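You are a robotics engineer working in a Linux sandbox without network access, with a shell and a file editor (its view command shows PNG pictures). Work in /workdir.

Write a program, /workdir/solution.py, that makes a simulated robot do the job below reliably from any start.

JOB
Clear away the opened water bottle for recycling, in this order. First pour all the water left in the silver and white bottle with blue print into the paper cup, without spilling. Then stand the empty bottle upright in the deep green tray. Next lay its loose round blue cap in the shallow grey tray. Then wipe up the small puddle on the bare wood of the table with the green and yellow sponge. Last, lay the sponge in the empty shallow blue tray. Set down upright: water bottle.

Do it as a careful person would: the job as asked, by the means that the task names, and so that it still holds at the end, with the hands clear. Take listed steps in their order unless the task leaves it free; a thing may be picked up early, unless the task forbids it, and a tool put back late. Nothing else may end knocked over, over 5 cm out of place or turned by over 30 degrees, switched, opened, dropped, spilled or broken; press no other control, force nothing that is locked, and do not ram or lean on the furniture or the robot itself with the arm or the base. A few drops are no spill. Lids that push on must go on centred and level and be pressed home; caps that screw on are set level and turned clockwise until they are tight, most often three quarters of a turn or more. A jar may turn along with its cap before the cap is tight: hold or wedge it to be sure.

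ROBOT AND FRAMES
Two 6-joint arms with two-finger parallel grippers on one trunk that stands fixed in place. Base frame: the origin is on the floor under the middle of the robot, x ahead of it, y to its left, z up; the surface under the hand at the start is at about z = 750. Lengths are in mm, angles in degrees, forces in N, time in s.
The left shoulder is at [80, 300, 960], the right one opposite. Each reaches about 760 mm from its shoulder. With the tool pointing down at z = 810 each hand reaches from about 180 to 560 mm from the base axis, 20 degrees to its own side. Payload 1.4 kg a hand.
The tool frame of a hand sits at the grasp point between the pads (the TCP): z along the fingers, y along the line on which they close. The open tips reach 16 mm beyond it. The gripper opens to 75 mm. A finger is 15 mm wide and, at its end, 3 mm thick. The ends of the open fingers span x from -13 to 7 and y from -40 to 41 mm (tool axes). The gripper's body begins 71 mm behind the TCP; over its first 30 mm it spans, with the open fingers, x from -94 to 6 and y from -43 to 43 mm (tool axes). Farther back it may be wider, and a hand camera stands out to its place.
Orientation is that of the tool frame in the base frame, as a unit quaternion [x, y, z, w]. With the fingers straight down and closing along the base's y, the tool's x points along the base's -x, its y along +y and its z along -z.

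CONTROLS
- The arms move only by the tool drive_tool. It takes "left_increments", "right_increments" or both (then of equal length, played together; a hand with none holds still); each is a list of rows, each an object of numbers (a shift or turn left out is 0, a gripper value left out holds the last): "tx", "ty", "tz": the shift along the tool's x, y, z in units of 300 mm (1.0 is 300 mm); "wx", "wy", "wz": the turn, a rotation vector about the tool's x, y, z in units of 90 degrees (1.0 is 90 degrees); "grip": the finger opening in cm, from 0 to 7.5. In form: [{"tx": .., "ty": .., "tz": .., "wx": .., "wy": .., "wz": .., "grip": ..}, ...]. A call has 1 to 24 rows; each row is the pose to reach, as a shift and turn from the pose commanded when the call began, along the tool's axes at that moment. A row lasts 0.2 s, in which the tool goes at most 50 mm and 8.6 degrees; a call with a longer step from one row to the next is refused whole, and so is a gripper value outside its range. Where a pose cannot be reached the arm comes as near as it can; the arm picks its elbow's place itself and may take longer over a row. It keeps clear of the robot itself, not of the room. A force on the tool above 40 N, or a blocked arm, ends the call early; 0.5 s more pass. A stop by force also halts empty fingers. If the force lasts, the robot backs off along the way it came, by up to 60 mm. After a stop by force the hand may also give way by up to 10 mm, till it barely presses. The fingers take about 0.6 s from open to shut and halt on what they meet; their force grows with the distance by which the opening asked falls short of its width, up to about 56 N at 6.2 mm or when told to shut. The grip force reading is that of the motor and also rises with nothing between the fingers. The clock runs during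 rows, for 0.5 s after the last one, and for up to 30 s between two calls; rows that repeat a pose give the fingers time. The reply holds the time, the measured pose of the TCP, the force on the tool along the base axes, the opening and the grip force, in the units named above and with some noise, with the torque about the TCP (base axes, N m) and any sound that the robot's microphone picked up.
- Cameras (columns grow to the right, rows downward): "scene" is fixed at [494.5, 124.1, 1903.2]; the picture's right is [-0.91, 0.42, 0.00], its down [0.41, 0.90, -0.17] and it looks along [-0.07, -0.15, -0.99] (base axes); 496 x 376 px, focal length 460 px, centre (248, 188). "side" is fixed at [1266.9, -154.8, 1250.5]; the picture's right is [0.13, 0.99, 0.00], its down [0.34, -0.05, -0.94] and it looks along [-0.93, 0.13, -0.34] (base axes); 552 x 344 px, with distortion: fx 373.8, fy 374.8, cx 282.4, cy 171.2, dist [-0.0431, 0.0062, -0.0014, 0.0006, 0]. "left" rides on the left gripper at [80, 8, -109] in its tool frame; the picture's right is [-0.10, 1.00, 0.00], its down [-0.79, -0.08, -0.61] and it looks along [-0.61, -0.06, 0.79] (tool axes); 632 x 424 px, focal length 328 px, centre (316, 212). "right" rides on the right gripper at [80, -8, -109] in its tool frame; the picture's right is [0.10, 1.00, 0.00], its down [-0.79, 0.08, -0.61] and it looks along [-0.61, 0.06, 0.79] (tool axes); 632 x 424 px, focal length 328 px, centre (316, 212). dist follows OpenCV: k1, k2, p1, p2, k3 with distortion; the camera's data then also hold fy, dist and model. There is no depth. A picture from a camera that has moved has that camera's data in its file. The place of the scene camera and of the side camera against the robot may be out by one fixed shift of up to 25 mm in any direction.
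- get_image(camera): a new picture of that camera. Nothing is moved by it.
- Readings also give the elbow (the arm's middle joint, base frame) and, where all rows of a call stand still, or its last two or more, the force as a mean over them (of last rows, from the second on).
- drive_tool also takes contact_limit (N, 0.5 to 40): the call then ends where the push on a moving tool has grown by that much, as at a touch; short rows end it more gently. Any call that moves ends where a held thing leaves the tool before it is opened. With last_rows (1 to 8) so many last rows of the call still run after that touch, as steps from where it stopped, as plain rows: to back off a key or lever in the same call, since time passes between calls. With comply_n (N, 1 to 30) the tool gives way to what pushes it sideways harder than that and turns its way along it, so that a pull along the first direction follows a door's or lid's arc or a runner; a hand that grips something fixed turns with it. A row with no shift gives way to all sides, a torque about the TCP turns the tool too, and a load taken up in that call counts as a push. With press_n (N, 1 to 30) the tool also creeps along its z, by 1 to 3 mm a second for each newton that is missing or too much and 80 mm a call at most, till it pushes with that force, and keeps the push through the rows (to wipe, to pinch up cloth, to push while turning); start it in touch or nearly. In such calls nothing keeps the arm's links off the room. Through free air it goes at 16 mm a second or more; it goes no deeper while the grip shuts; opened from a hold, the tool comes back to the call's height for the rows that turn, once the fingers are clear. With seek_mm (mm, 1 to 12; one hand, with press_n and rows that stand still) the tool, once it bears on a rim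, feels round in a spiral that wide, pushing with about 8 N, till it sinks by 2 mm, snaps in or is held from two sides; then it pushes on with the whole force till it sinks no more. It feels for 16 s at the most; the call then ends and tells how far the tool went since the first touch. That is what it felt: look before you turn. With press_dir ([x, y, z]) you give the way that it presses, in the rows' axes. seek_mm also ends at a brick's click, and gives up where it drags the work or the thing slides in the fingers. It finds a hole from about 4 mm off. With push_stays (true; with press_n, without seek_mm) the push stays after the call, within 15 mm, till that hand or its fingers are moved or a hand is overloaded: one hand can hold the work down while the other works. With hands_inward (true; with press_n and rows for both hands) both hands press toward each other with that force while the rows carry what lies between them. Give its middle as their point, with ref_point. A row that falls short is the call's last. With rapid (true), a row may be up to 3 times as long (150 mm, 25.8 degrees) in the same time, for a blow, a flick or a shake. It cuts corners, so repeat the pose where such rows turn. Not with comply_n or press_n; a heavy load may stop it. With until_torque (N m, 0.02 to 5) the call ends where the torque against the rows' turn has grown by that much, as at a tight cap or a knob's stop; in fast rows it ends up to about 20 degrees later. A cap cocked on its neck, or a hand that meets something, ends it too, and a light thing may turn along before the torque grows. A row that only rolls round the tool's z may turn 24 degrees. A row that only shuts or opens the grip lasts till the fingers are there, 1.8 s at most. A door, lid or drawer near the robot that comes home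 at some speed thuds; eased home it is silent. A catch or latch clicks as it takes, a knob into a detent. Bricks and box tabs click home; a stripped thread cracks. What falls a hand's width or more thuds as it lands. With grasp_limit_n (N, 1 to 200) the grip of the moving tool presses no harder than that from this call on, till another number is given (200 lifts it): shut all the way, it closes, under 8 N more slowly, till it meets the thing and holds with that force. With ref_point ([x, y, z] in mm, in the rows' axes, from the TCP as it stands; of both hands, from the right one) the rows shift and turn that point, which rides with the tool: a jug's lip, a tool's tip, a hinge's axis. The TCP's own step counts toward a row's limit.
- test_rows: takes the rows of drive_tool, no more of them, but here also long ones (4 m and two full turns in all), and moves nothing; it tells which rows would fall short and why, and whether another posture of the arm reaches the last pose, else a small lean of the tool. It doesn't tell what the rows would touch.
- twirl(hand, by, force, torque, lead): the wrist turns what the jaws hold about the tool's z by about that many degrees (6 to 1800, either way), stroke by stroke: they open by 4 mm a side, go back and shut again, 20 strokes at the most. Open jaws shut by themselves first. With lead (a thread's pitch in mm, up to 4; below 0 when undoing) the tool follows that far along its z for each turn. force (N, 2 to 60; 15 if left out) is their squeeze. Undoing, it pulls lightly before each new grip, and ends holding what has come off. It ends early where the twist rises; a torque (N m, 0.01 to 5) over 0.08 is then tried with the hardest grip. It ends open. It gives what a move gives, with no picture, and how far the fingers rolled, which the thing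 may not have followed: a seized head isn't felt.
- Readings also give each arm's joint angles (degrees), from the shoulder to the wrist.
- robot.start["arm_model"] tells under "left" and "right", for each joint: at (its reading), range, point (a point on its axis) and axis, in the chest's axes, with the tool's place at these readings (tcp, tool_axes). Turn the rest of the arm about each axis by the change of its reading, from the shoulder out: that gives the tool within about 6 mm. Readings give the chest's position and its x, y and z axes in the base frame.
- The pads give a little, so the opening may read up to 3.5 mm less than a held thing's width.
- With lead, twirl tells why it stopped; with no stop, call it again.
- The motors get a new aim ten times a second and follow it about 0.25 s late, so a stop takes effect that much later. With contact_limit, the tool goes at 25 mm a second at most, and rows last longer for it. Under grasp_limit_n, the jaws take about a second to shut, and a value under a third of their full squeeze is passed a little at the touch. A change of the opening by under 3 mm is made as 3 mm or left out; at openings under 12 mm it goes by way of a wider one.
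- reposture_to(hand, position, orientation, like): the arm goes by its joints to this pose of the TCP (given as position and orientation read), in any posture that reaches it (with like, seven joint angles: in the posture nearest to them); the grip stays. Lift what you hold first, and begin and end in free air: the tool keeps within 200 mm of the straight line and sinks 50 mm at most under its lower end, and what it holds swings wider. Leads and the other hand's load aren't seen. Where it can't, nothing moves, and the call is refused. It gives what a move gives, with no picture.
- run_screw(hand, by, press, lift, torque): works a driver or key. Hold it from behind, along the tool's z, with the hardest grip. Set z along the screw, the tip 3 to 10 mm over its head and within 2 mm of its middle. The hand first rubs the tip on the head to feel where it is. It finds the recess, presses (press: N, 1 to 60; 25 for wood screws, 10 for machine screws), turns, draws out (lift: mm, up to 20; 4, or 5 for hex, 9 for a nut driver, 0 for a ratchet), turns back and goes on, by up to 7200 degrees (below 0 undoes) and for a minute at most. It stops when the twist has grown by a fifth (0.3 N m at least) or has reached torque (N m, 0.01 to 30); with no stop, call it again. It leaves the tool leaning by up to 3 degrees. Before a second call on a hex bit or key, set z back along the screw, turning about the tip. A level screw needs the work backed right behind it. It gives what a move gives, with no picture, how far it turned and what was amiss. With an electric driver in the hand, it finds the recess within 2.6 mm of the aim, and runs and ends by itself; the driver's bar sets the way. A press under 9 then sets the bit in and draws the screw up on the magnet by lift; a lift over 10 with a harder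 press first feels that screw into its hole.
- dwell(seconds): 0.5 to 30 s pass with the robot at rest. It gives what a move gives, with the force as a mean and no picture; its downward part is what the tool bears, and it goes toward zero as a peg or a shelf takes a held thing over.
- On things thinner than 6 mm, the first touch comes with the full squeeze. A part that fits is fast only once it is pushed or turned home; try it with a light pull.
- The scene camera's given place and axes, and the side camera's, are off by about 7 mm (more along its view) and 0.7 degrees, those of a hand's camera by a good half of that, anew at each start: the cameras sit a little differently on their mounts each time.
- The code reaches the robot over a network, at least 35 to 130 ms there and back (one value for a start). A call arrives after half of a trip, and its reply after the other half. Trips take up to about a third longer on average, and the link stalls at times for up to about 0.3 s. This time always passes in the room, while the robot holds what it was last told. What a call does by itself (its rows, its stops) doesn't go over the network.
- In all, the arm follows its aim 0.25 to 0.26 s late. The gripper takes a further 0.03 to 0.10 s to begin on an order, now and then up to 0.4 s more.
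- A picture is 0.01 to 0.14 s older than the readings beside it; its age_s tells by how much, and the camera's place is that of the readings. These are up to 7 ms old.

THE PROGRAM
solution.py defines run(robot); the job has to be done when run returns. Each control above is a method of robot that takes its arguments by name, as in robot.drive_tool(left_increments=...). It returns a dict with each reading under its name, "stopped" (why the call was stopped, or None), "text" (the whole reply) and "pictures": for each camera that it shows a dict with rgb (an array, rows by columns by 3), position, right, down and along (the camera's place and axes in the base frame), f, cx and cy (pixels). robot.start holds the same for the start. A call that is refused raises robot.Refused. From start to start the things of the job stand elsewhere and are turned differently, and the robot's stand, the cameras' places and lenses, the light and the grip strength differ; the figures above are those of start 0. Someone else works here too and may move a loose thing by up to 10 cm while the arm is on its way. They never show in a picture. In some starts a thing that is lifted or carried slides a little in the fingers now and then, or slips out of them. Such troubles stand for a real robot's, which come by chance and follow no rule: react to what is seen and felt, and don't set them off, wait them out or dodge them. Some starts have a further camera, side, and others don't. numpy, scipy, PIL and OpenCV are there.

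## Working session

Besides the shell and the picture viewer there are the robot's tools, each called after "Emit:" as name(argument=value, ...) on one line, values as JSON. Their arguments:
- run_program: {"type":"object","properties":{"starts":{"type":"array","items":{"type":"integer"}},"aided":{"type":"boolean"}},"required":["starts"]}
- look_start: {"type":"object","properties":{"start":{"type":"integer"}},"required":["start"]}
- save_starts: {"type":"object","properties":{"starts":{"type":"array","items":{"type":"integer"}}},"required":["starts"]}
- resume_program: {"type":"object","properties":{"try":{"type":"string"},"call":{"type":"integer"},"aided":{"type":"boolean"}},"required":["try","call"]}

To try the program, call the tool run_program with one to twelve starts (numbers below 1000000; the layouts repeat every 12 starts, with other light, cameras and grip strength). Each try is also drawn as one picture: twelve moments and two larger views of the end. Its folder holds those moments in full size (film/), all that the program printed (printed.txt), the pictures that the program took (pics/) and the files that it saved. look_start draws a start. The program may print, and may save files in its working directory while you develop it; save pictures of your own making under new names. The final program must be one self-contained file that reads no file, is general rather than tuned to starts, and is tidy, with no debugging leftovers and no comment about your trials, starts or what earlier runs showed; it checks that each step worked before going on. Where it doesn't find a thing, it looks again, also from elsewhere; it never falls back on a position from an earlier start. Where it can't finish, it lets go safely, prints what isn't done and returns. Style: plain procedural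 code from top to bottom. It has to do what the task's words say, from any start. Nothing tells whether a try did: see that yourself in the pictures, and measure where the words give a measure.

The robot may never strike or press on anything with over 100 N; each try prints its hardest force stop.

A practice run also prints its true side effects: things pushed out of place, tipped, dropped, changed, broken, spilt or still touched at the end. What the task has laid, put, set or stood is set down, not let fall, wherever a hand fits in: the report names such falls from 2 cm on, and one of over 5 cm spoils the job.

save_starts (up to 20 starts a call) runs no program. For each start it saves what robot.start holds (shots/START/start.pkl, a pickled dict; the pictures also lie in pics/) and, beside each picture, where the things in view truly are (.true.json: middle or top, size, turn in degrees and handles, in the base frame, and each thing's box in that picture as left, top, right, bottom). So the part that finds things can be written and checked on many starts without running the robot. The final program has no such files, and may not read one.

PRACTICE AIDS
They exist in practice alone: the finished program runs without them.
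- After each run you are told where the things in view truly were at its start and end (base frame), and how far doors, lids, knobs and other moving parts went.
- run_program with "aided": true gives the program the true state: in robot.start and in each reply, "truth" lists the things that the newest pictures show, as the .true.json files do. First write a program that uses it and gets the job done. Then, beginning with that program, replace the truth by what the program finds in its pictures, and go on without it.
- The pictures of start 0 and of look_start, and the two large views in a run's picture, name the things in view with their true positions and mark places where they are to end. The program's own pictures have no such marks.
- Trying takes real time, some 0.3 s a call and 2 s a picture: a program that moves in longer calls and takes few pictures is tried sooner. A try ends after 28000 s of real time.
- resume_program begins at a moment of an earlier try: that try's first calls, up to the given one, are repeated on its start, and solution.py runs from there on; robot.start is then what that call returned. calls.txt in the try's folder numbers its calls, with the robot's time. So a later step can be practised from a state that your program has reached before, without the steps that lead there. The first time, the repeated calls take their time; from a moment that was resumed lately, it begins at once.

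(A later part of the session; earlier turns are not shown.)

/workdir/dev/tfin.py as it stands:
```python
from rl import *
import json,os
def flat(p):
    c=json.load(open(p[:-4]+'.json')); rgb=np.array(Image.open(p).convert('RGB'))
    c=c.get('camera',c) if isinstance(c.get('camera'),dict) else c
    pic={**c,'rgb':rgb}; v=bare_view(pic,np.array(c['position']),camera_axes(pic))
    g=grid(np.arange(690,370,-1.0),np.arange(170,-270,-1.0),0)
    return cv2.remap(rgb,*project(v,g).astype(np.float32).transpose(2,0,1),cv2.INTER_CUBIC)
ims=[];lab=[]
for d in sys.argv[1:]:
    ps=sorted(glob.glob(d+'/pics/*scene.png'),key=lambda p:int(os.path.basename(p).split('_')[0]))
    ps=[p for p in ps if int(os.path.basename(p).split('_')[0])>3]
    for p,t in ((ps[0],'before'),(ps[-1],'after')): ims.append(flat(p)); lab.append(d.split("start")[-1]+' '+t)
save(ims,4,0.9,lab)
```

Emit:
run_program(starts=[1100,1101,1102,1103,1104,1105,1106,1107,1108,1109,1110,1111])

```text
start 1100: the program ran to its end; ended at 412 s after 306 calls; force stops 0; side effects: none; picture: runs/049_start1100/film.png
truly, at the start (base frame, mm): water can middle [482.0, 174.0, 840.0], turned 135.0 degrees; paper cup middle [545.0, 53.0, 806.0], turned 20.0 degrees; green dice tray top [534.0, 339.0, 752.0], turned -91.0 degrees; water can cap middle [410.0, 0.0, 758.0], turned -90.0 degrees; grey plate tray top [546.0, -197.0, 752.0], turned 11.0 degrees; sponge middle [384.0, -151.0, 766.0]; blue card tray top [448.0, -356.0, 752.0], turned -91.0 degrees; blue card tray middle [448.0, -356.0, 755.0], turned 179.0 degrees; green dice tray middle [534.0, 339.0, 764.0], turned 179.0 degrees; grey plate tray middle [546.0, -197.0, 756.0], turned -79.0 degrees; white charging plug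 middle [711.0, -335.0, 754.0], turned 90.0 degrees; chip card reader middle [700.0, -416.0, 771.0], turned -180.0 degrees; spray bottle trigger middle [410.0, -638.0, 975.0], turned to -0.0 degrees (shut 0.0, open 20.0); rubber stamp middle [660.0, -530.0, 790.0], turned -90.0 degrees; laminated guide board middle [707.0, 430.0, 752.0], turned 180.0 degrees; spray bottle middle [410.0, -675.0, 885.0], turned -90.0 degrees
truly, at the end (base frame, mm): water can middle [530.0, 334.0, 842.0], turned 156.0 degrees; paper cup middle [544.0, 53.0, 806.0], turned 21.0 degrees; green dice tray top [534.0, 339.0, 752.0], turned -91.0 degrees; water can cap middle [547.0, -194.0, 760.0], turned -99.0 degrees; grey plate tray top [546.0, -197.0, 752.0], turned 11.0 degrees; sponge middle [448.0, -358.0, 768.0]; blue card tray top [448.0, -359.0, 752.0], turned -91.0 degrees; spray bottle trigger middle [410.0, -638.0, 975.0], turned to -0.0 degrees (shut 0.0, open 20.0); spray bottle middle [410.0, -675.0, 885.0], turned -90.0 degrees; blue card tray middle [448.0, -359.0, 755.0], turned 179.0 degrees
truly, parts that move: spray bottle trigger turns from 0 (shut) to 20 (open) degrees: -0 at the start, -0 to -0 on the way, -0 at the end; cased miner fan turns from 0 (shut) to 360 (open) degrees: 0 at the start, 0 to 0 on the way, 0 at the end
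All done.

start 1101: the program ran to its end; ended at 421 s after 290 calls; force stops 0; side effects: none; picture: runs/049_start1101/film.png
truly, at the start (base frame, mm): water can middle [530.0, 165.0, 840.0], turned 99.0 degrees; paper cup middle [489.0, 0.0, 806.0], turned -21.0 degrees; green dice tray top [465.0, 326.0, 752.0], turned 26.0 degrees; water can cap middle [360.0, -50.0, 758.0], turned -90.0 degrees; grey plate tray top [542.0, -282.0, 752.0], turned -91.0 degrees; sponge middle [382.0, -209.0, 766.0]; blue card tray top [400.0, -425.0, 752.0], turned 105.0 degrees; green dice tray middle [465.0, 326.0, 764.0], turned -64.0 degrees; blue card tray middle [400.0, -425.0, 755.0], turned 15.0 degrees; grey plate tray middle [542.0, -282.0, 756.0], turned 179.0 degrees; laminated guide board middle [657.0, 380.0, 752.0], turned 180.0 degrees; white charging plug middle [661.0, -385.0, 754.0], turned 90.0 degrees; round power plug middle [660.0, -185.0, 755.0], turned 90.0 degrees; chip card reader middle [650.0, -466.0, 771.0], turned -180.0 degrees; black touchscreen wallet middle [666.0, -87.0, 756.0], turned -169.0 degrees; rubber stamp middle [610.0, -580.0, 790.0], turned -90.0 degrees
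truly, at the end (base frame, mm): water can middle [457.0, 298.0, 842.0], turned 105.0 degrees; paper cup middle [489.0, 0.0, 806.0], turned -21.0 degrees; water can cap middle [540.0, -285.0, 760.0], turned -128.0 degrees; grey plate tray top [542.0, -282.0, 752.0], turned -91.0 degrees; sponge middle [399.0, -432.0, 768.0]; blue card tray top [402.0, -433.0, 752.0], turned 106.0 degrees; spray bottle trigger middle [360.0, -688.0, 975.0], turned to -0.0 degrees (shut 0.0, open 20.0); blue card tray middle [402.0, -433.0, 755.0], turned 16.0 degrees; spray bottle middle [360.0, -725.0, 885.0], turned -90.0 degrees; green dice tray middle [465.0, 326.0, 764.0], turned -64.0 degrees
truly, parts that move: spray bottle trigger turns from 0 (shut) to 20 (open) degrees: -0 at the start, -0 to -0 on the way, -0 at the end; touchscreen wallet side button slides from 0 (shut) to 0 (open) mm: -0 at the start, -0 to -0 on the way, -0 at the end; cased miner fan turns from 0 (shut) to 360 (open) degrees: 0 at the start, 0 to 0 on the way, 0 at the end
All done.

start 1102: the program ran to its end; ended at 430 s after 299 calls; force stops 0; side effects: none; picture: runs/049_start1102/film.png
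truly, at the start (base frame, mm): water can middle [555.0, 178.0, 840.0], turned 90.0 degrees; paper cup middle [499.0, 67.0, 806.0], turned -18.0 degrees; green dice tray top [439.0, 357.0, 752.0], turned 99.0 degrees; water can cap middle [410.0, 0.0, 758.0], turned -90.0 degrees; grey plate tray top [590.0, -200.0, 752.0], turned 0.0 degrees; sponge middle [405.0, -127.0, 766.0]; blue card tray top [449.0, -270.0, 752.0], turned 68.0 degrees; blue card tray middle [449.0, -270.0, 755.0], turned -22.0 degrees; green dice tray middle [439.0, 357.0, 764.0], turned 9.0 degrees; grey plate tray middle [590.0, -200.0, 756.0], turned -90.0 degrees; white charging plug middle [711.0, -335.0, 754.0], turned 90.0 degrees; chip card reader middle [700.0, -416.0, 771.0], turned -180.0 degrees; spray bottle trigger middle [410.0, -638.0, 975.0], turned to -0.0 degrees (shut 0.0, open 20.0); laminated guide board middle [707.0, 430.0, 752.0], turned 180.0 degrees; rubber stamp middle [660.0, -530.0, 790.0], turned -90.0 degrees; round power plug middle [710.0, -135.0, 755.0], turned 90.0 degrees
truly, at the end (base frame, mm): water can middle [440.0, 350.0, 842.0], turned 151.0 degrees; paper cup middle [499.0, 67.0, 806.0], turned -18.0 degrees; green dice tray top [439.0, 357.0, 752.0], turned 99.0 degrees; water can cap middle [591.0, -200.0, 760.0], turned -120.0 degrees; grey plate tray top [590.0, -200.0, 752.0], turned 0.0 degrees; sponge middle [449.0, -264.0, 768.0]; blue card tray top [451.0, -266.0, 752.0], turned 68.0 degrees; spray bottle trigger middle [410.0, -638.0, 975.0], turned to -0.0 degrees (shut 0.0, open 20.0); spray bottle middle [410.0, -675.0, 885.0], turned -90.0 degrees; green dice tray middle [439.0, 357.0, 764.0], turned 9.0 degrees; blue card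 tray middle [451.0, -266.0, 755.0], turned -22.0 degrees
truly, parts that move: spray bottle trigger turns from 0 (shut) to 20 (open) degrees: -0 at the start, -0 to -0 on the way, -0 at the end; touchscreen wallet side button slides from 0 (shut) to 0 (open) mm: -0 at the start, -0 to -0 on the way, -0 at the end; cased miner fan turns from 0 (shut) to 360 (open) degrees: 0 at the start, 0 to 0 on the way, 0 at the end
All done.

start 1103: the program ran to its end; ended at 418 s after 300 calls; force stops 0; side effects: none; picture: runs/049_start1103/film.png
truly, at the start (base frame, mm): water can middle [546.0, 230.0, 840.0], turned -78.0 degrees; paper cup middle [511.0, 108.0, 806.0], turned 11.0 degrees; green dice tray top [419.0, 439.0, 752.0], turned -137.0 degrees; water can cap middle [360.0, 0.0, 758.0], turned -90.0 degrees; grey plate tray top [548.0, -220.0, 752.0], turned 2.0 degrees; sponge middle [354.0, -125.0, 766.0]; blue card tray top [385.0, -329.0, 752.0], turned -169.0 degrees; blue card tray middle [385.0, -329.0, 755.0], turned 102.0 degrees; green dice tray middle [419.0, 439.0, 764.0], turned 133.0 degrees; grey plate tray middle [548.0, -220.0, 756.0], turned -88.0 degrees; white charging plug middle [661.0, -335.0, 754.0], turned 90.0 degrees; chip card reader middle [650.0, -416.0, 771.0], turned -180.0 degrees; laminated guide board middle [657.0, 430.0, 752.0], turned 180.0 degrees; rubber stamp middle [610.0, -530.0, 790.0], turned -90.0 degrees; round power plug middle [660.0, -135.0, 755.0], turned 90.0 degrees; spray bottle trigger middle [360.0, -638.0, 975.0], turned to -0.0 degrees (shut 0.0, open 20.0)
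truly, at the end (base frame, mm): water can middle [414.0, 438.0, 842.0], turned -17.0 degrees; paper cup middle [511.0, 108.0, 806.0], turned 11.0 degrees; water can cap middle [551.0, -221.0, 760.0], turned -139.0 degrees; grey plate tray top [548.0, -220.0, 752.0], turned 2.0 degrees; sponge middle [385.0, -327.0, 768.0]; blue card tray top [386.0, -328.0, 752.0], turned -168.0 degrees; spray bottle trigger middle [360.0, -638.0, 975.0], turned to -0.0 degrees (shut 0.0, open 20.0); spray bottle middle [360.0, -675.0, 885.0], turned -90.0 degrees; green dice tray middle [419.0, 439.0, 764.0], turned 133.0 degrees; blue card tray middle [386.0, -328.0, 755.0], turned 102.0 degrees
truly, parts that move: spray bottle trigger turns from 0 (shut) to 20 (open) degrees: -0 at the start, -0 to -0 on the way, -0 at the end; cased miner fan turns from 0 (shut) to 360 (open) degrees: 0 at the start, 0 to 0 on the way, 0 at the end; wallet down key slides from 0 (shut) to 1 (open) mm: -0 at the start, -0 to -0 on the way, -0 at the end; wallet f key slides from 0 (shut) to 1 (open) mm: -0 at the start, -0 to -0 on the way, -0 at the end
All done.

start 1104: the program ran to its end; ended at 424 s after 306 calls; force stops 0; side effects: none; picture: runs/049_start1104/film.png
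truly, at the start (base frame, mm): water can middle [579.0, 146.0, 840.0], turned -147.0 degrees; paper cup middle [475.0, 46.0, 806.0], turned -175.0 degrees; green dice tray top [531.0, 292.0, 752.0], turned -11.0 degrees; water can cap middle [410.0, -100.0, 758.0], turned -90.0 degrees; grey plate tray top [599.0, -306.0, 752.0], turned -94.0 degrees; sponge middle [390.0, -242.0, 766.0]; blue card tray top [421.0, -358.0, 752.0], turned 177.0 degrees; blue card tray middle [421.0, -358.0, 755.0], turned 87.0 degrees; green dice tray middle [531.0, 292.0, 764.0], turned -101.0 degrees; grey plate tray middle [599.0, -306.0, 756.0], turned 176.0 degrees; round power plug middle [710.0, -235.0, 755.0], turned 90.0 degrees; laminated guide board middle [707.0, 330.0, 752.0], turned 180.0 degrees; touchscreen wallet side button middle [681.0, -107.0, 757.0], slid to -0.0 (shut 0.0, open 0.0); white charging plug middle [711.0, -435.0, 754.0], turned 90.0 degrees; black touchscreen wallet middle [716.0, -137.0, 756.0], turned -169.0 degrees; chip card reader middle [700.0, -516.0, 771.0], turned -180.0 degrees
truly, at the end (base frame, mm): water can middle [524.0, 287.0, 842.0], turned -132.0 degrees; paper cup middle [475.0, 46.0, 806.0], turned -175.0 degrees; green dice tray top [531.0, 292.0, 752.0], turned -11.0 degrees; water can cap middle [599.0, -305.0, 760.0], turned -122.0 degrees; grey plate tray top [599.0, -306.0, 752.0], turned -94.0 degrees; sponge middle [422.0, -356.0, 768.0]; blue card tray top [424.0, -358.0, 752.0], turned 177.0 degrees; spray bottle trigger middle [410.0, -738.0, 975.0], turned to -0.0 degrees (shut 0.0, open 20.0); blue card tray middle [424.0, -358.0, 755.0], turned 87.0 degrees; spray bottle middle [410.0, -775.0, 885.0],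 turned -90.0 degrees
truly, parts that move: touchscreen wallet side button slides from 0 (shut) to 0 (open) mm: -0 at the start, -0 to -0 on the way, -0 at the end; spray bottle trigger turns from 0 (shut) to 20 (open) degrees: -0 at the start, -0 to -0 on the way, -0 at the end; cased miner fan turns from 0 (shut) to 360 (open) degrees: 0 at the start, 0 to 0 on the way, 0 at the end
All done.

start 1105: the program ran to its end; ended at 422 s after 299 calls; force stops 0; side effects: none; picture: runs/049_start1105/film.png
truly, at the start (base frame, mm): water can middle [443.0, 144.0, 840.0], turned 125.0 degrees; paper cup middle [579.0, 118.0, 806.0], turned -88.0 degrees; green dice tray top [485.0, 362.0, 752.0], turned -92.0 degrees; water can cap middle [410.0, 0.0, 758.0], turned -90.0 degrees; grey plate tray top [596.0, -233.0, 752.0], turned 97.0 degrees; sponge middle [393.0, -96.0, 766.0]; blue card tray top [464.0, -269.0, 752.0], turned -126.0 degrees; blue card tray middle [464.0, -269.0, 755.0], turned 144.0 degrees; green dice tray middle [485.0, 362.0, 764.0], turned 178.0 degrees; grey plate tray middle [596.0, -233.0, 756.0], turned 7.0 degrees; white charging plug middle [711.0, -335.0, 754.0], turned 90.0 degrees; chip card reader middle [700.0, -416.0, 771.0], turned -180.0 degrees; spray bottle trigger middle [410.0, -638.0, 975.0], turned to -0.0 degrees (shut 0.0, open 20.0); laminated guide board middle [707.0, 430.0, 752.0], turned 180.0 degrees; rubber stamp middle [660.0, -530.0, 790.0], turned -90.0 degrees; round power plug middle [710.0, -135.0, 755.0], turned 90.0 degrees
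truly, at the end (base frame, mm): water can middle [488.0, 352.0, 842.0], turned 135.0 degrees; paper cup middle [579.0, 118.0, 806.0], turned -88.0 degrees; green dice tray top [485.0, 362.0, 752.0], turned -92.0 degrees; water can cap middle [597.0, -234.0, 760.0], turned -133.0 degrees; grey plate tray top [596.0, -233.0, 752.0], turned 97.0 degrees; sponge middle [465.0, -267.0, 768.0]; blue card tray top [465.0, -267.0, 752.0], turned -126.0 degrees; spray bottle trigger middle [410.0, -638.0, 975.0], turned to -0.0 degrees (shut 0.0, open 20.0); spray bottle middle [410.0, -675.0, 885.0], turned -90.0 degrees; green dice tray middle [485.0, 362.0, 764.0], turned 178.0 degrees
truly, parts that move: spray bottle trigger turns from 0 (shut) to 20 (open) degrees: -0 at the start, -0 to -0 on the way, -0 at the end; touchscreen wallet side button slides from 0 (shut) to 0 (open) mm: -0 at the start, -0 to -0 on the way, -0 at the end; cased miner fan turns from 0 (shut) to 360 (open) degrees: 0 at the start, 0 to 0 on the way, 0 at the end
All done.

start 1106: the program ran to its end; ended at 476 s after 336 calls; force stops 0; side effects: none; picture: runs/049_start1106/film.png
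truly, at the start (base frame, mm): water can middle [547.0, 147.0, 840.0], turned 50.0 degrees; paper cup middle [507.0, -10.0, 806.0], turned 90.0 degrees; green dice tray top [447.0, 283.0, 752.0], turned 178.0 degrees; water can cap middle [360.0, -50.0, 758.0], turned -90.0 degrees; grey plate tray top [540.0, -250.0, 752.0], turned 0.0 degrees; sponge middle [374.0, -151.0, 766.0]; blue card tray top [379.0, -327.0, 752.0], turned -88.0 degrees; blue card tray middle [379.0, -327.0, 755.0], turned -178.0 degrees; green dice tray middle [447.0, 283.0, 764.0], turned 88.0 degrees; grey plate tray middle [540.0, -250.0, 756.0], turned -90.0 degrees; laminated guide board middle [657.0, 380.0, 752.0], turned 180.0 degrees; white charging plug middle [661.0, -385.0, 754.0], turned 90.0 degrees; round power plug middle [660.0, -185.0, 755.0], turned 90.0 degrees; chip card reader middle [650.0, -466.0, 771.0], turned -180.0 degrees; touchscreen wallet side button middle [631.0, -57.0, 757.0], slid to -0.0 (shut 0.0, open 0.0); rubber stamp middle [610.0, -580.0, 790.0], turned -90.0 degrees
truly, at the end (base frame, mm): water can middle [449.0, 276.0, 842.0], turned 64.0 degrees; paper cup middle [507.0, -10.0, 806.0], turned 91.0 degrees; green dice tray top [447.0, 283.0, 752.0], turned 178.0 degrees; water can cap middle [543.0, -249.0, 760.0], turned -97.0 degrees; grey plate tray top [540.0, -250.0, 752.0], turned 0.0 degrees; sponge middle [379.0, -333.0, 768.0]; blue card tray top [379.0, -333.0, 752.0], turned -88.0 degrees; spray bottle trigger middle [360.0, -688.0, 975.0], turned to -0.0 degrees (shut 0.0, open 20.0); spray bottle middle [360.0, -725.0, 885.0], turned -90.0 degrees; blue card tray middle [379.0, -333.0, 755.0], turned -178.0 degrees; green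 dice tray middle [447.0, 283.0, 764.0], turned 88.0 degrees
truly, parts that move: touchscreen wallet side button slides from 0 (shut) to 0 (open) mm: -0 at the start, -0 to -0 on the way, -0 at the end; spray bottle trigger turns from 0 (shut) to 20 (open) degrees: -0 at the start, -0 to -0 on the way, -0 at the end; cased miner fan turns from 0 (shut) to 360 (open) degrees: 0 at the start, 0 to 0 on the way, 0 at the end
All done.

start 1107: the program ran to its end; ended at 421 s after 282 calls; force stops 0; side effects: none; picture: runs/049_start1107/film.png
truly, at the start (base frame, mm): water can middle [442.0, 3.0, 840.0], turned -13.0 degrees; paper cup middle [594.0, -19.0, 806.0], turned 27.0 degrees; green dice tray top [459.0, 250.0, 752.0], turned -83.0 degrees; water can cap middle [410.0, -100.0, 758.0], turned -90.0 degrees; grey plate tray top [590.0, -300.0, 752.0], turned 0.0 degrees; sponge middle [430.0, -201.0, 766.0]; blue card tray top [416.0, -355.0, 752.0], turned 10.0 degrees; blue card tray middle [416.0, -355.0, 755.0], turned -80.0 degrees; green dice tray middle [459.0, 250.0, 764.0], turned -173.0 degrees; grey plate tray middle [590.0, -300.0, 756.0], turned -90.0 degrees; laminated guide board middle [707.0, 330.0, 752.0], turned 180.0 degrees; round power plug middle [710.0, -235.0, 755.0], turned 90.0 degrees; white charging plug middle [711.0, -435.0, 754.0], turned 90.0 degrees; black touchscreen wallet middle [716.0, -137.0, 756.0], turned -169.0 degrees; chip card reader middle [700.0, -516.0, 771.0], turned -180.0 degrees; orange opening pick middle [727.0, -104.0, 751.0], turned 176.0 degrees
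truly, at the end (base frame, mm): water can middle [460.0, 246.0, 842.0], turned 38.0 degrees; paper cup middle [594.0, -19.0, 806.0], turned 27.0 degrees; green dice tray top [459.0, 250.0, 752.0], turned -83.0 degrees; water can cap middle [591.0, -302.0, 760.0], turned -50.0 degrees; grey plate tray top [590.0, -300.0, 752.0], turned 0.0 degrees; sponge middle [417.0, -355.0, 768.0]; blue card tray top [419.0, -355.0, 752.0], turned 10.0 degrees; spray bottle trigger middle [410.0, -738.0, 975.0], turned to -0.0 degrees (shut 0.0, open 20.0); blue card tray middle [419.0, -355.0, 755.0], turned -80.0 degrees; spray bottle middle [410.0, -775.0, 885.0], turned -90.0 degrees
truly, parts that move: spray bottle trigger turns from 0 (shut) to 20 (open) degrees: -0 at the start, -0 to -0 on the way, -0 at the end; cased miner fan turns from 0 (shut) to 360 (open) degrees: 0 at the start, 0 to 0 on the way, 0 at the end
All done.

start 1108: the program ran to its end; ended at 455 s after 307 calls; force stops 0; side effects: none; picture: runs/049_start1108/film.png
truly, at the start (base frame, mm): water can middle [513.0, 222.0, 840.0], turned -108.0 degrees; paper cup middle [526.0, 63.0, 806.0], turned 114.0 degrees; green dice tray top [453.0, 364.0, 752.0], turned 87.0 degrees; water can cap middle [410.0, 0.0, 758.0], turned -90.0 degrees; grey plate tray top [587.0, -300.0, 752.0], turned 3.0 degrees; sponge middle [407.0, -127.0, 766.0]; blue card tray top [443.0, -319.0, 752.0], turned -73.0 degrees; blue card tray middle [443.0, -319.0, 755.0], turned -163.0 degrees; green dice tray middle [453.0, 364.0, 764.0], turned -3.0 degrees; grey plate tray middle [587.0, -300.0, 756.0], turned -87.0 degrees; white charging plug middle [711.0, -335.0, 754.0],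 turned 90.0 degrees; chip card reader middle [700.0, -416.0, 771.0], turned -180.0 degrees; spray bottle trigger middle [410.0, -638.0, 975.0], turned to -0.0 degrees (shut 0.0, open 20.0); rubber stamp middle [660.0, -530.0, 790.0], turned -90.0 degrees; laminated guide board middle [707.0, 430.0, 752.0], turned 180.0 degrees; spray bottle middle [410.0, -675.0, 885.0], turned -90.0 degrees
truly, at the end (base frame, mm): water can middle [458.0, 365.0, 842.0], turned -119.0 degrees; paper cup middle [526.0, 63.0, 806.0], turned 114.0 degrees; green dice tray top [453.0, 364.0, 752.0], turned 87.0 degrees; water can cap middle [590.0, -302.0, 760.0], turned -141.0 degrees; grey plate tray top [587.0, -300.0, 752.0], turned 3.0 degrees; sponge middle [443.0, -323.0, 768.0]; blue card tray top [444.0, -323.0, 752.0], turned -73.0 degrees; spray bottle trigger middle [410.0, -638.0, 975.0], turned to -0.0 degrees (shut 0.0, open 20.0); spray bottle middle [410.0, -675.0, 885.0], turned -90.0 degrees; green dice tray middle [453.0, 364.0, 764.0], turned -3.0 degrees; blue card tray middle [444.0, -323.0, 755.0], turned -163.0 degrees
truly, parts that move: spray bottle trigger turns from 0 (shut) to 20 (open) degrees: -0 at the start, -0 to -0 on the way, -0 at the end; cased miner fan turns from 0 (shut) to 360 (open) degrees: 0 at the start, 0 to 0 on the way, 0 at the end; touchscreen wallet side button slides from 0 (shut) to 0 (open) mm: -0 at the start, -0 to -0 on the way, -0 at the end
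All done.

start 1109: the program ran to its end; ended at 427 s after 296 calls; force stops 0; side effects: none; picture: runs/049_start1109/film.png
truly, at the start (base frame, mm): water can middle [421.0, 177.0, 840.0], turned -29.0 degrees; paper cup middle [553.0, -1.0, 806.0], turned 1.0 degrees; green dice tray top [438.0, 396.0, 752.0], turned 45.0 degrees; water can cap middle [410.0, -50.0, 758.0], turned -90.0 degrees; grey plate tray top [600.0, -264.0, 752.0], turned 96.0 degrees; sponge middle [454.0, -245.0, 766.0]; blue card tray top [557.0, -401.0, 752.0], turned 88.0 degrees; green dice tray middle [438.0, 396.0, 764.0], turned -45.0 degrees; blue card tray middle [557.0, -401.0, 755.0], turned -2.0 degrees; grey plate tray middle [600.0, -264.0, 756.0], turned 6.0 degrees; laminated guide board middle [707.0, 380.0, 752.0], turned 180.0 degrees; white charging plug middle [711.0, -385.0, 754.0], turned 90.0 degrees; round power plug middle [710.0, -185.0, 755.0], turned 90.0 degrees; chip card reader middle [700.0, -466.0, 771.0], turned -180.0 degrees; spray bottle trigger middle [410.0, -688.0, 975.0], turned to -0.0 degrees (shut 0.0, open 20.0); rubber stamp middle [660.0, -580.0, 790.0], turned -90.0 degrees
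truly, at the end (base frame, mm): water can middle [443.0, 391.0, 842.0], turned 58.0 degrees; paper cup middle [553.0, -1.0, 806.0], turned 1.0 degrees; green dice tray top [438.0, 396.0, 752.0], turned 45.0 degrees; water can cap middle [600.0, -264.0, 760.0], turned -92.0 degrees; grey plate tray top [600.0, -264.0, 752.0], turned 96.0 degrees; sponge middle [557.0, -406.0, 768.0]; blue card tray top [556.0, -407.0, 752.0], turned 89.0 degrees; spray bottle trigger middle [410.0, -688.0, 975.0], turned to -0.0 degrees (shut 0.0, open 20.0); spray bottle middle [410.0, -725.0, 885.0], turned -90.0 degrees; green dice tray middle [438.0, 396.0, 764.0], turned -45.0 degrees
truly, parts that move: spray bottle trigger turns from 0 (shut) to 20 (open) degrees: -0 at the start, -0 to -0 on the way, -0 at the end; cased miner fan turns from 0 (shut) to 360 (open) degrees: 0 at the start, 0 to 0 on the way, 0 at the end
All done.

start 1110: the program ran to its end; ended at 421 s after 295 calls; force stops 0; side effects: none; picture: runs/049_start1110/film.png
truly, at the start (base frame, mm): water can middle [449.0, 90.0, 840.0], turned 64.0 degrees; paper cup middle [599.0, 23.0, 806.0], turned -50.0 degrees; green dice tray top [456.0, 302.0, 752.0], turned -177.0 degrees; water can cap middle [410.0, -100.0, 758.0], turned -90.0 degrees; grey plate tray top [594.0, -363.0, 752.0], turned 100.0 degrees; sponge middle [445.0, -260.0, 766.0]; blue card tray top [446.0, -433.0, 752.0], turned -144.0 degrees; green dice tray middle [456.0, 302.0, 764.0], turned 93.0 degrees; blue card tray middle [446.0, -433.0, 755.0], turned 127.0 degrees; grey plate tray middle [594.0, -363.0, 756.0], turned 10.0 degrees; laminated guide board middle [707.0, 330.0, 752.0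], turned 180.0 degrees; round power plug middle [710.0, -235.0, 755.0], turned 90.0 degrees; white charging plug middle [711.0, -435.0, 754.0], turned 90.0 degrees; black touchscreen wallet middle [716.0, -137.0, 756.0], turned -169.0 degrees; chip card reader middle [700.0, -516.0, 771.0], turned -180.0 degrees; orange opening pick middle [727.0, -104.0, 751.0], turned 176.0 degrees
truly, at the end (base frame, mm): water can middle [448.0, 300.0, 842.0], turned 113.0 degrees; paper cup middle [599.0, 23.0, 806.0], turned -50.0 degrees; green dice tray top [456.0, 302.0, 752.0], turned -177.0 degrees; water can cap middle [594.0, -364.0, 760.0], turned -127.0 degrees; grey plate tray top [594.0, -363.0, 752.0], turned 100.0 degrees; sponge middle [447.0, -431.0, 768.0]; blue card tray top [448.0, -431.0, 752.0], turned -143.0 degrees; spray bottle trigger middle [410.0, -738.0, 975.0], turned to -0.0 degrees (shut 0.0, open 20.0); blue card tray middle [448.0, -431.0, 755.0], turned 127.0 degrees; spray bottle middle [410.0, -775.0, 885.0], turned -90.0 degrees; green dice tray middle [456.0, 302.0, 764.0], turned 93.0 degrees
truly, parts that move: spray bottle trigger turns from 0 (shut) to 20 (open) degrees: -0 at the start, -0 to -0 on the way, -0 at the end; cased miner fan turns from 0 (shut) to 360 (open) degrees: 0 at the start, 0 to 0 on the way, 0 at the end; centre punch tip slides from 0 (shut) to 12 (open) mm: -0 at the start, -0 to -0 on the way, -0 at the end
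All done.

start 1111: the program ran to its end; ended at 425 s after 296 calls; force stops 0; side effects: none; picture: runs/049_start1111/film.png
truly, at the start (base frame, mm): water can middle [420.0, 127.0, 840.0], turned 170.0 degrees; paper cup middle [450.0, 21.0, 806.0], turned 162.0 degrees; green dice tray top [411.0, 397.0, 752.0], turned 131.0 degrees; water can cap middle [360.0, -50.0, 758.0], turned -90.0 degrees; grey plate tray top [540.0, -250.0, 752.0], turned 0.0 degrees; sponge middle [340.0, -156.0, 766.0]; blue card tray top [495.0, -380.0, 752.0], turned -178.0 degrees; green dice tray middle [411.0, 397.0, 764.0], turned 41.0 degrees; blue card tray middle [495.0, -380.0, 755.0], turned 92.0 degrees; grey plate tray middle [540.0, -250.0, 756.0], turned -90.0 degrees; laminated guide board middle [657.0, 380.0, 752.0], turned 180.0 degrees; white charging plug middle [661.0, -385.0, 754.0], turned 90.0 degrees; round power plug middle [660.0, -185.0, 755.0], turned 90.0 degrees; chip card reader middle [650.0, -466.0, 771.0], turned -180.0 degrees; touchscreen wallet side button middle [631.0, -57.0, 757.0], slid to -0.0 (shut 0.0, open 0.0); rubber stamp middle [610.0, -580.0, 790.0], turned -90.0 degrees
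truly, at the end (base frame, mm): water can middle [401.0, 388.0, 842.0], turned -80.0 degrees; paper cup middle [450.0, 21.0, 806.0], turned 162.0 degrees; green dice tray top [411.0, 397.0, 752.0], turned 131.0 degrees; water can cap middle [542.0, -250.0, 760.0], turned -124.0 degrees; grey plate tray top [540.0, -250.0, 752.0], turned 0.0 degrees; sponge middle [497.0, -379.0, 768.0]; blue card tray top [498.0, -380.0, 752.0], turned -178.0 degrees; spray bottle trigger middle [360.0, -688.0, 975.0], turned to -0.0 degrees (shut 0.0, open 20.0); spray bottle middle [360.0, -725.0, 885.0], turned -90.0 degrees; green dice tray middle [411.0, 397.0, 764.0], turned 41.0 degrees; blue card tray middle [498.0, -380.0, 755.0], turned 92.0 degrees
truly, parts that move: touchscreen wallet side button slides from 0 (shut) to 0 (open) mm: -0 at the start, -0 to -0 on the way, -0 at the end; spray bottle trigger turns from 0 (shut) to 20 (open) degrees: -0 at the start, -0 to -0 on the way, -0 at the end; cased miner fan turns from 0 (shut) to 360 (open) degrees: 0 at the start, 0 to 0 on the way, 0 at the end
All done.
```

```bash
cd /workdir && for d in runs/049_start*; do echo $d: $(cat $d/printed.txt | tr '\n' '|'); done; ./py dev/tdrop.py runs/049_start* && cp pics/t.png pics/drop049.png; ./py dev/tfin.py runs/049_start* && cp pics/t.png pics/fin049.png
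```

```text
runs/049_start1100: All done.|
runs/049_start1101: All done.|
runs/049_start1102: All done.|
runs/049_start1103: All done.|
runs/049_start1104: All done.|
runs/049_start1105: All done.|
runs/049_start1106: All done.|
runs/049_start1107: All done.|
runs/049_start1108: All done.|
runs/049_start1109: All done.|
runs/049_start1110: All done.|
runs/049_start1111: All done.|
/workdir/dev/tdrop.py:18: RuntimeWarning: divide by zero encountered in divide
  r=a[...,0]/np.maximum(b[...,0],1); q=(a[...,2]/np.maximum(b[...,2],1))/r
/workdir/dev/tdrop.py:18: RuntimeWarning: invalid value encountered in divide
  r=a[...,0]/np.maximum(b[...,0],1); q=(a[...,2]/np.maximum(b[...,2],1))/r
```

View /workdir/pics/drop049.png

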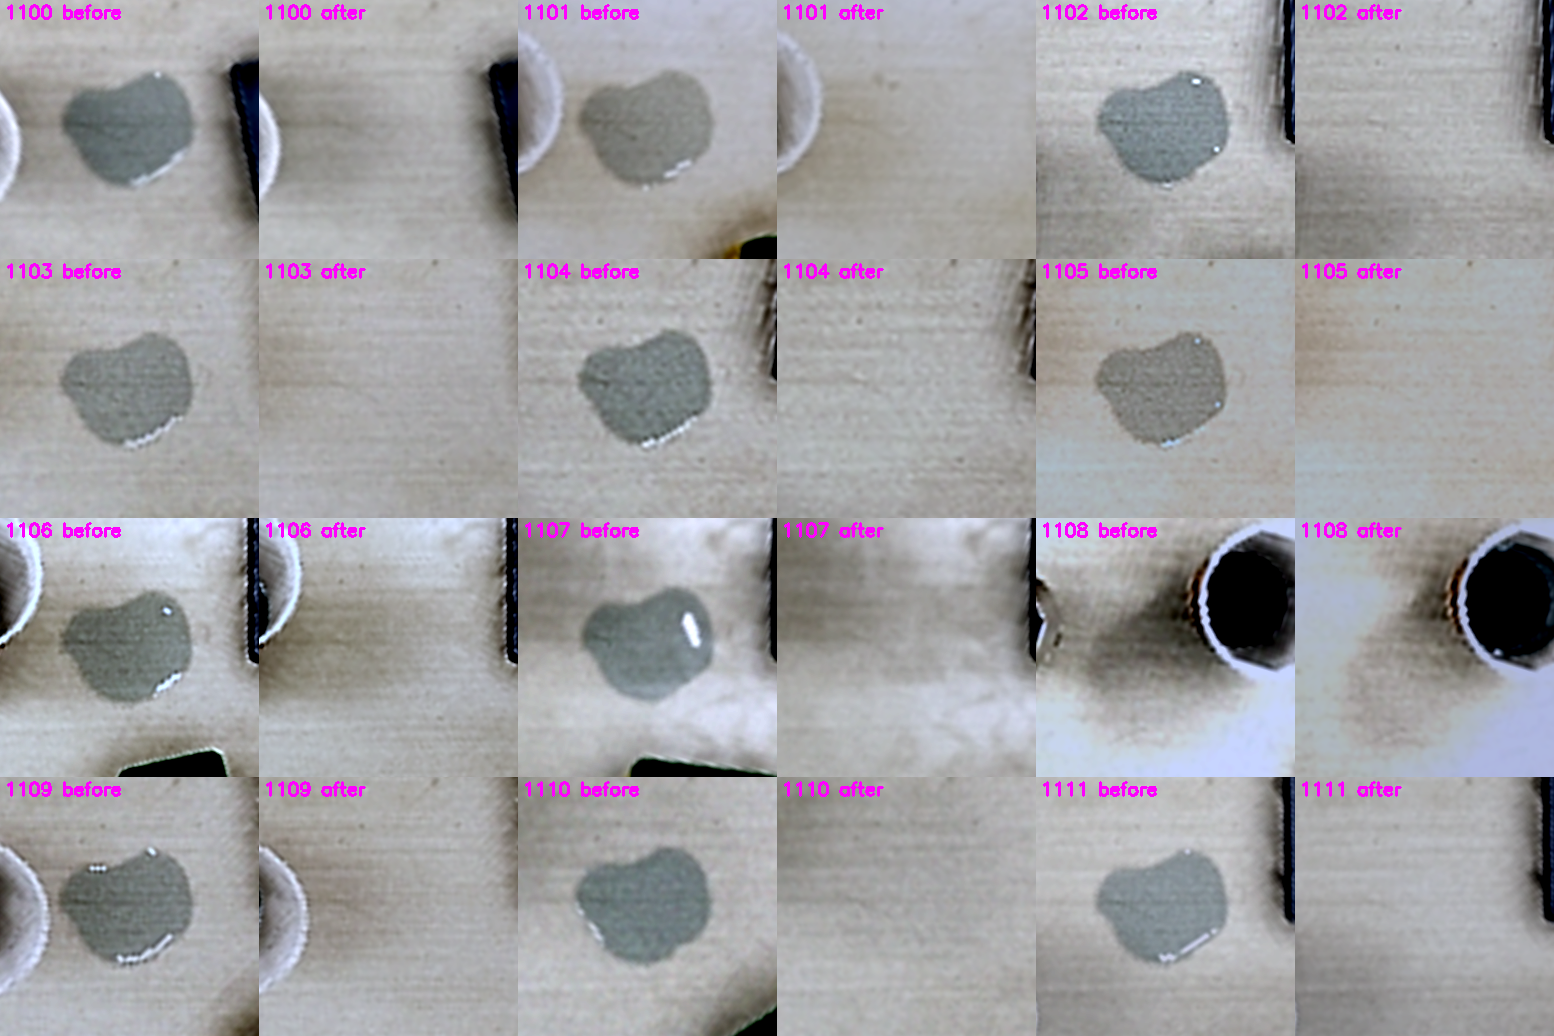

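View /workdir/pics/fin049.png

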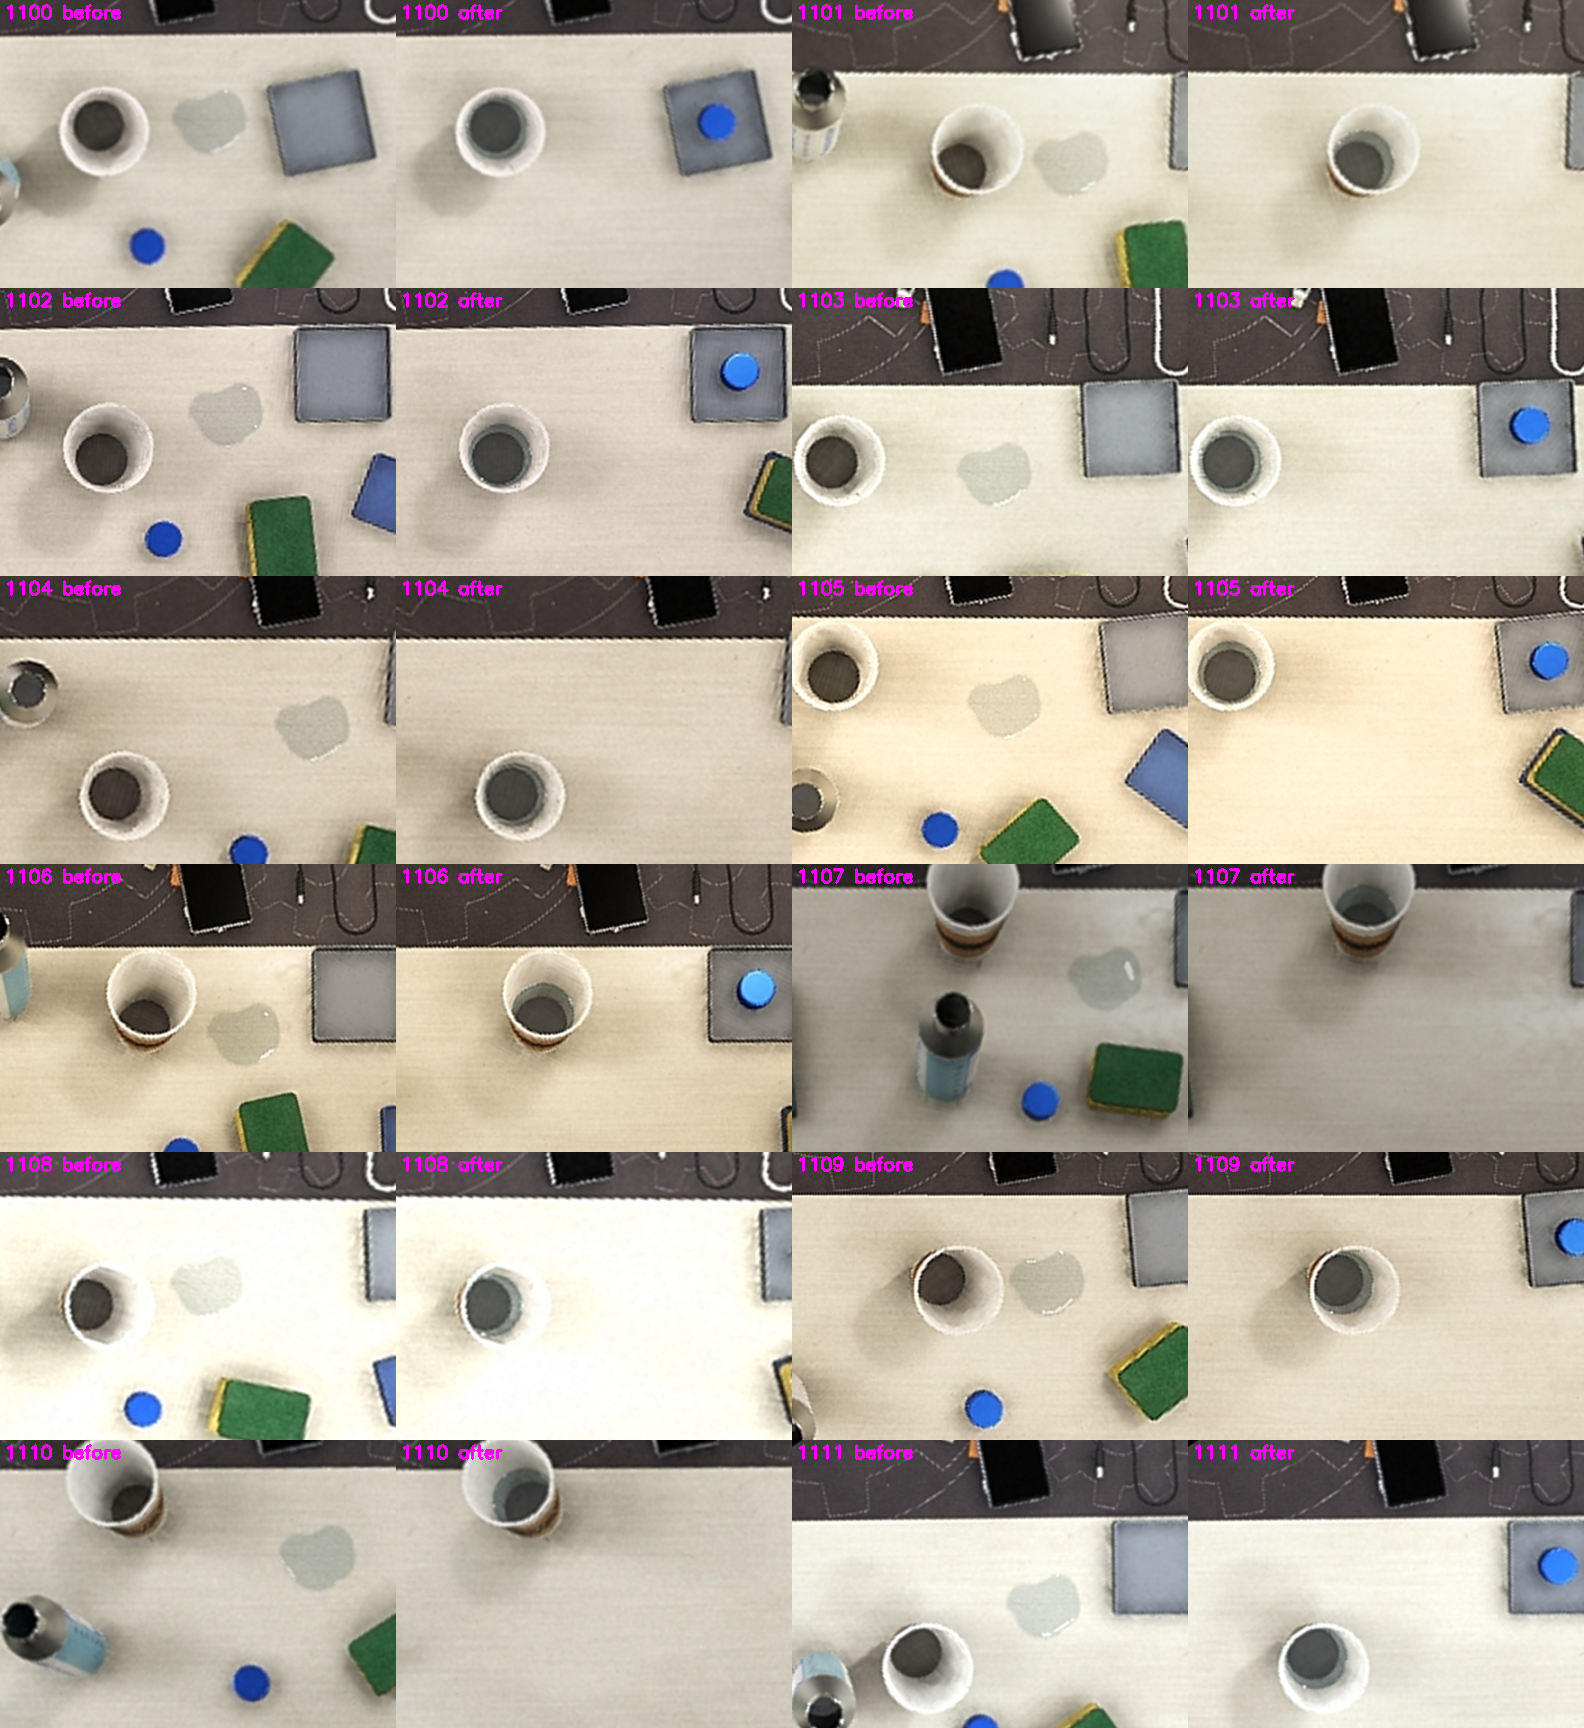

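```bash
cd /workdir && for s in 1101 1108 1106; do ls runs/049_start$s/pics | grep png | tail -42 | tr '\n' ' '; echo; echo; done; cat dev/tshow.py
```

```text
123_scene.png 124_left.png 125_scene.png 128_scene.png 129_scene.png 133_scene.png 136_scene.png 137_left.png 163_left.png 165_scene.png 167_right.png 169_right.png 174_right.png 183_scene.png 185_right.png 187_right.png 191_right.png 207_right.png 208_scene.png 210_right.png 212_right.png 218_right.png 226_right.png 228_right.png 229_scene.png 231_right.png 232_scene.png 275_right.png 278_right.png 279_scene.png 280_right.png 281_scene.png 283_right.png 285_right.png 286_right.png 291_right.png 292_right.png 315_right.png 317_right.png 319_scene.png 320_scene.png 321_scene.png 

111_scene.png 114_scene.png 115_left.png 142_left.png 144_scene.png 146_right.png 148_right.png 152_right.png 163_scene.png 165_right.png 167_right.png 170_right.png 188_right.png 189_scene.png 191_scene.png 193_left.png 194_scene.png 196_right.png 198_right.png 204_right.png 207_right.png 209_right.png 217_right.png 219_right.png 220_scene.png 222_right.png 223_scene.png 290_right.png 292_right.png 293_scene.png 294_right.png 295_scene.png 297_right.png 299_right.png 300_right.png 306_right.png 307_right.png 329_right.png 331_right.png 334_scene.png 335_scene.png 336_scene.png 

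111_scene.png 114_scene.png 115_left.png 116_left.png 143_left.png 146_scene.png 148_right.png 150_right.png 157_right.png 160_right.png 169_scene.png 171_right.png 173_right.png 177_right.png 195_right.png 196_scene.png 198_right.png 200_right.png 206_right.png 214_right.png 217_right.png 218_scene.png 220_right.png 221_scene.png 289_right.png 291_right.png 292_scene.png 326_right.png 328_right.png 329_scene.png 330_right.png 331_scene.png 333_right.png 335_right.png 336_right.png 341_right.png 342_right.png 363_right.png 365_right.png 367_scene.png 368_scene.png 369_scene.png 

from rl import *
import os
ps=sys.argv[3:]
save([np.array(Image.open(p).convert('RGB')) for p in ps],int(sys.argv[1]),float(sys.argv[2]),[os.path.basename(p) for p in ps])
```

```bash
cd /workdir && R=runs/049_start; ./py dev/tshow.py 3 0.9 ${R}1101/pics/{231,278,280}_right.png ${R}1108/pics/{222,292,294}_right.png ${R}1106/pics/{220,291,328}_right.png
```

```text
(no output)
```

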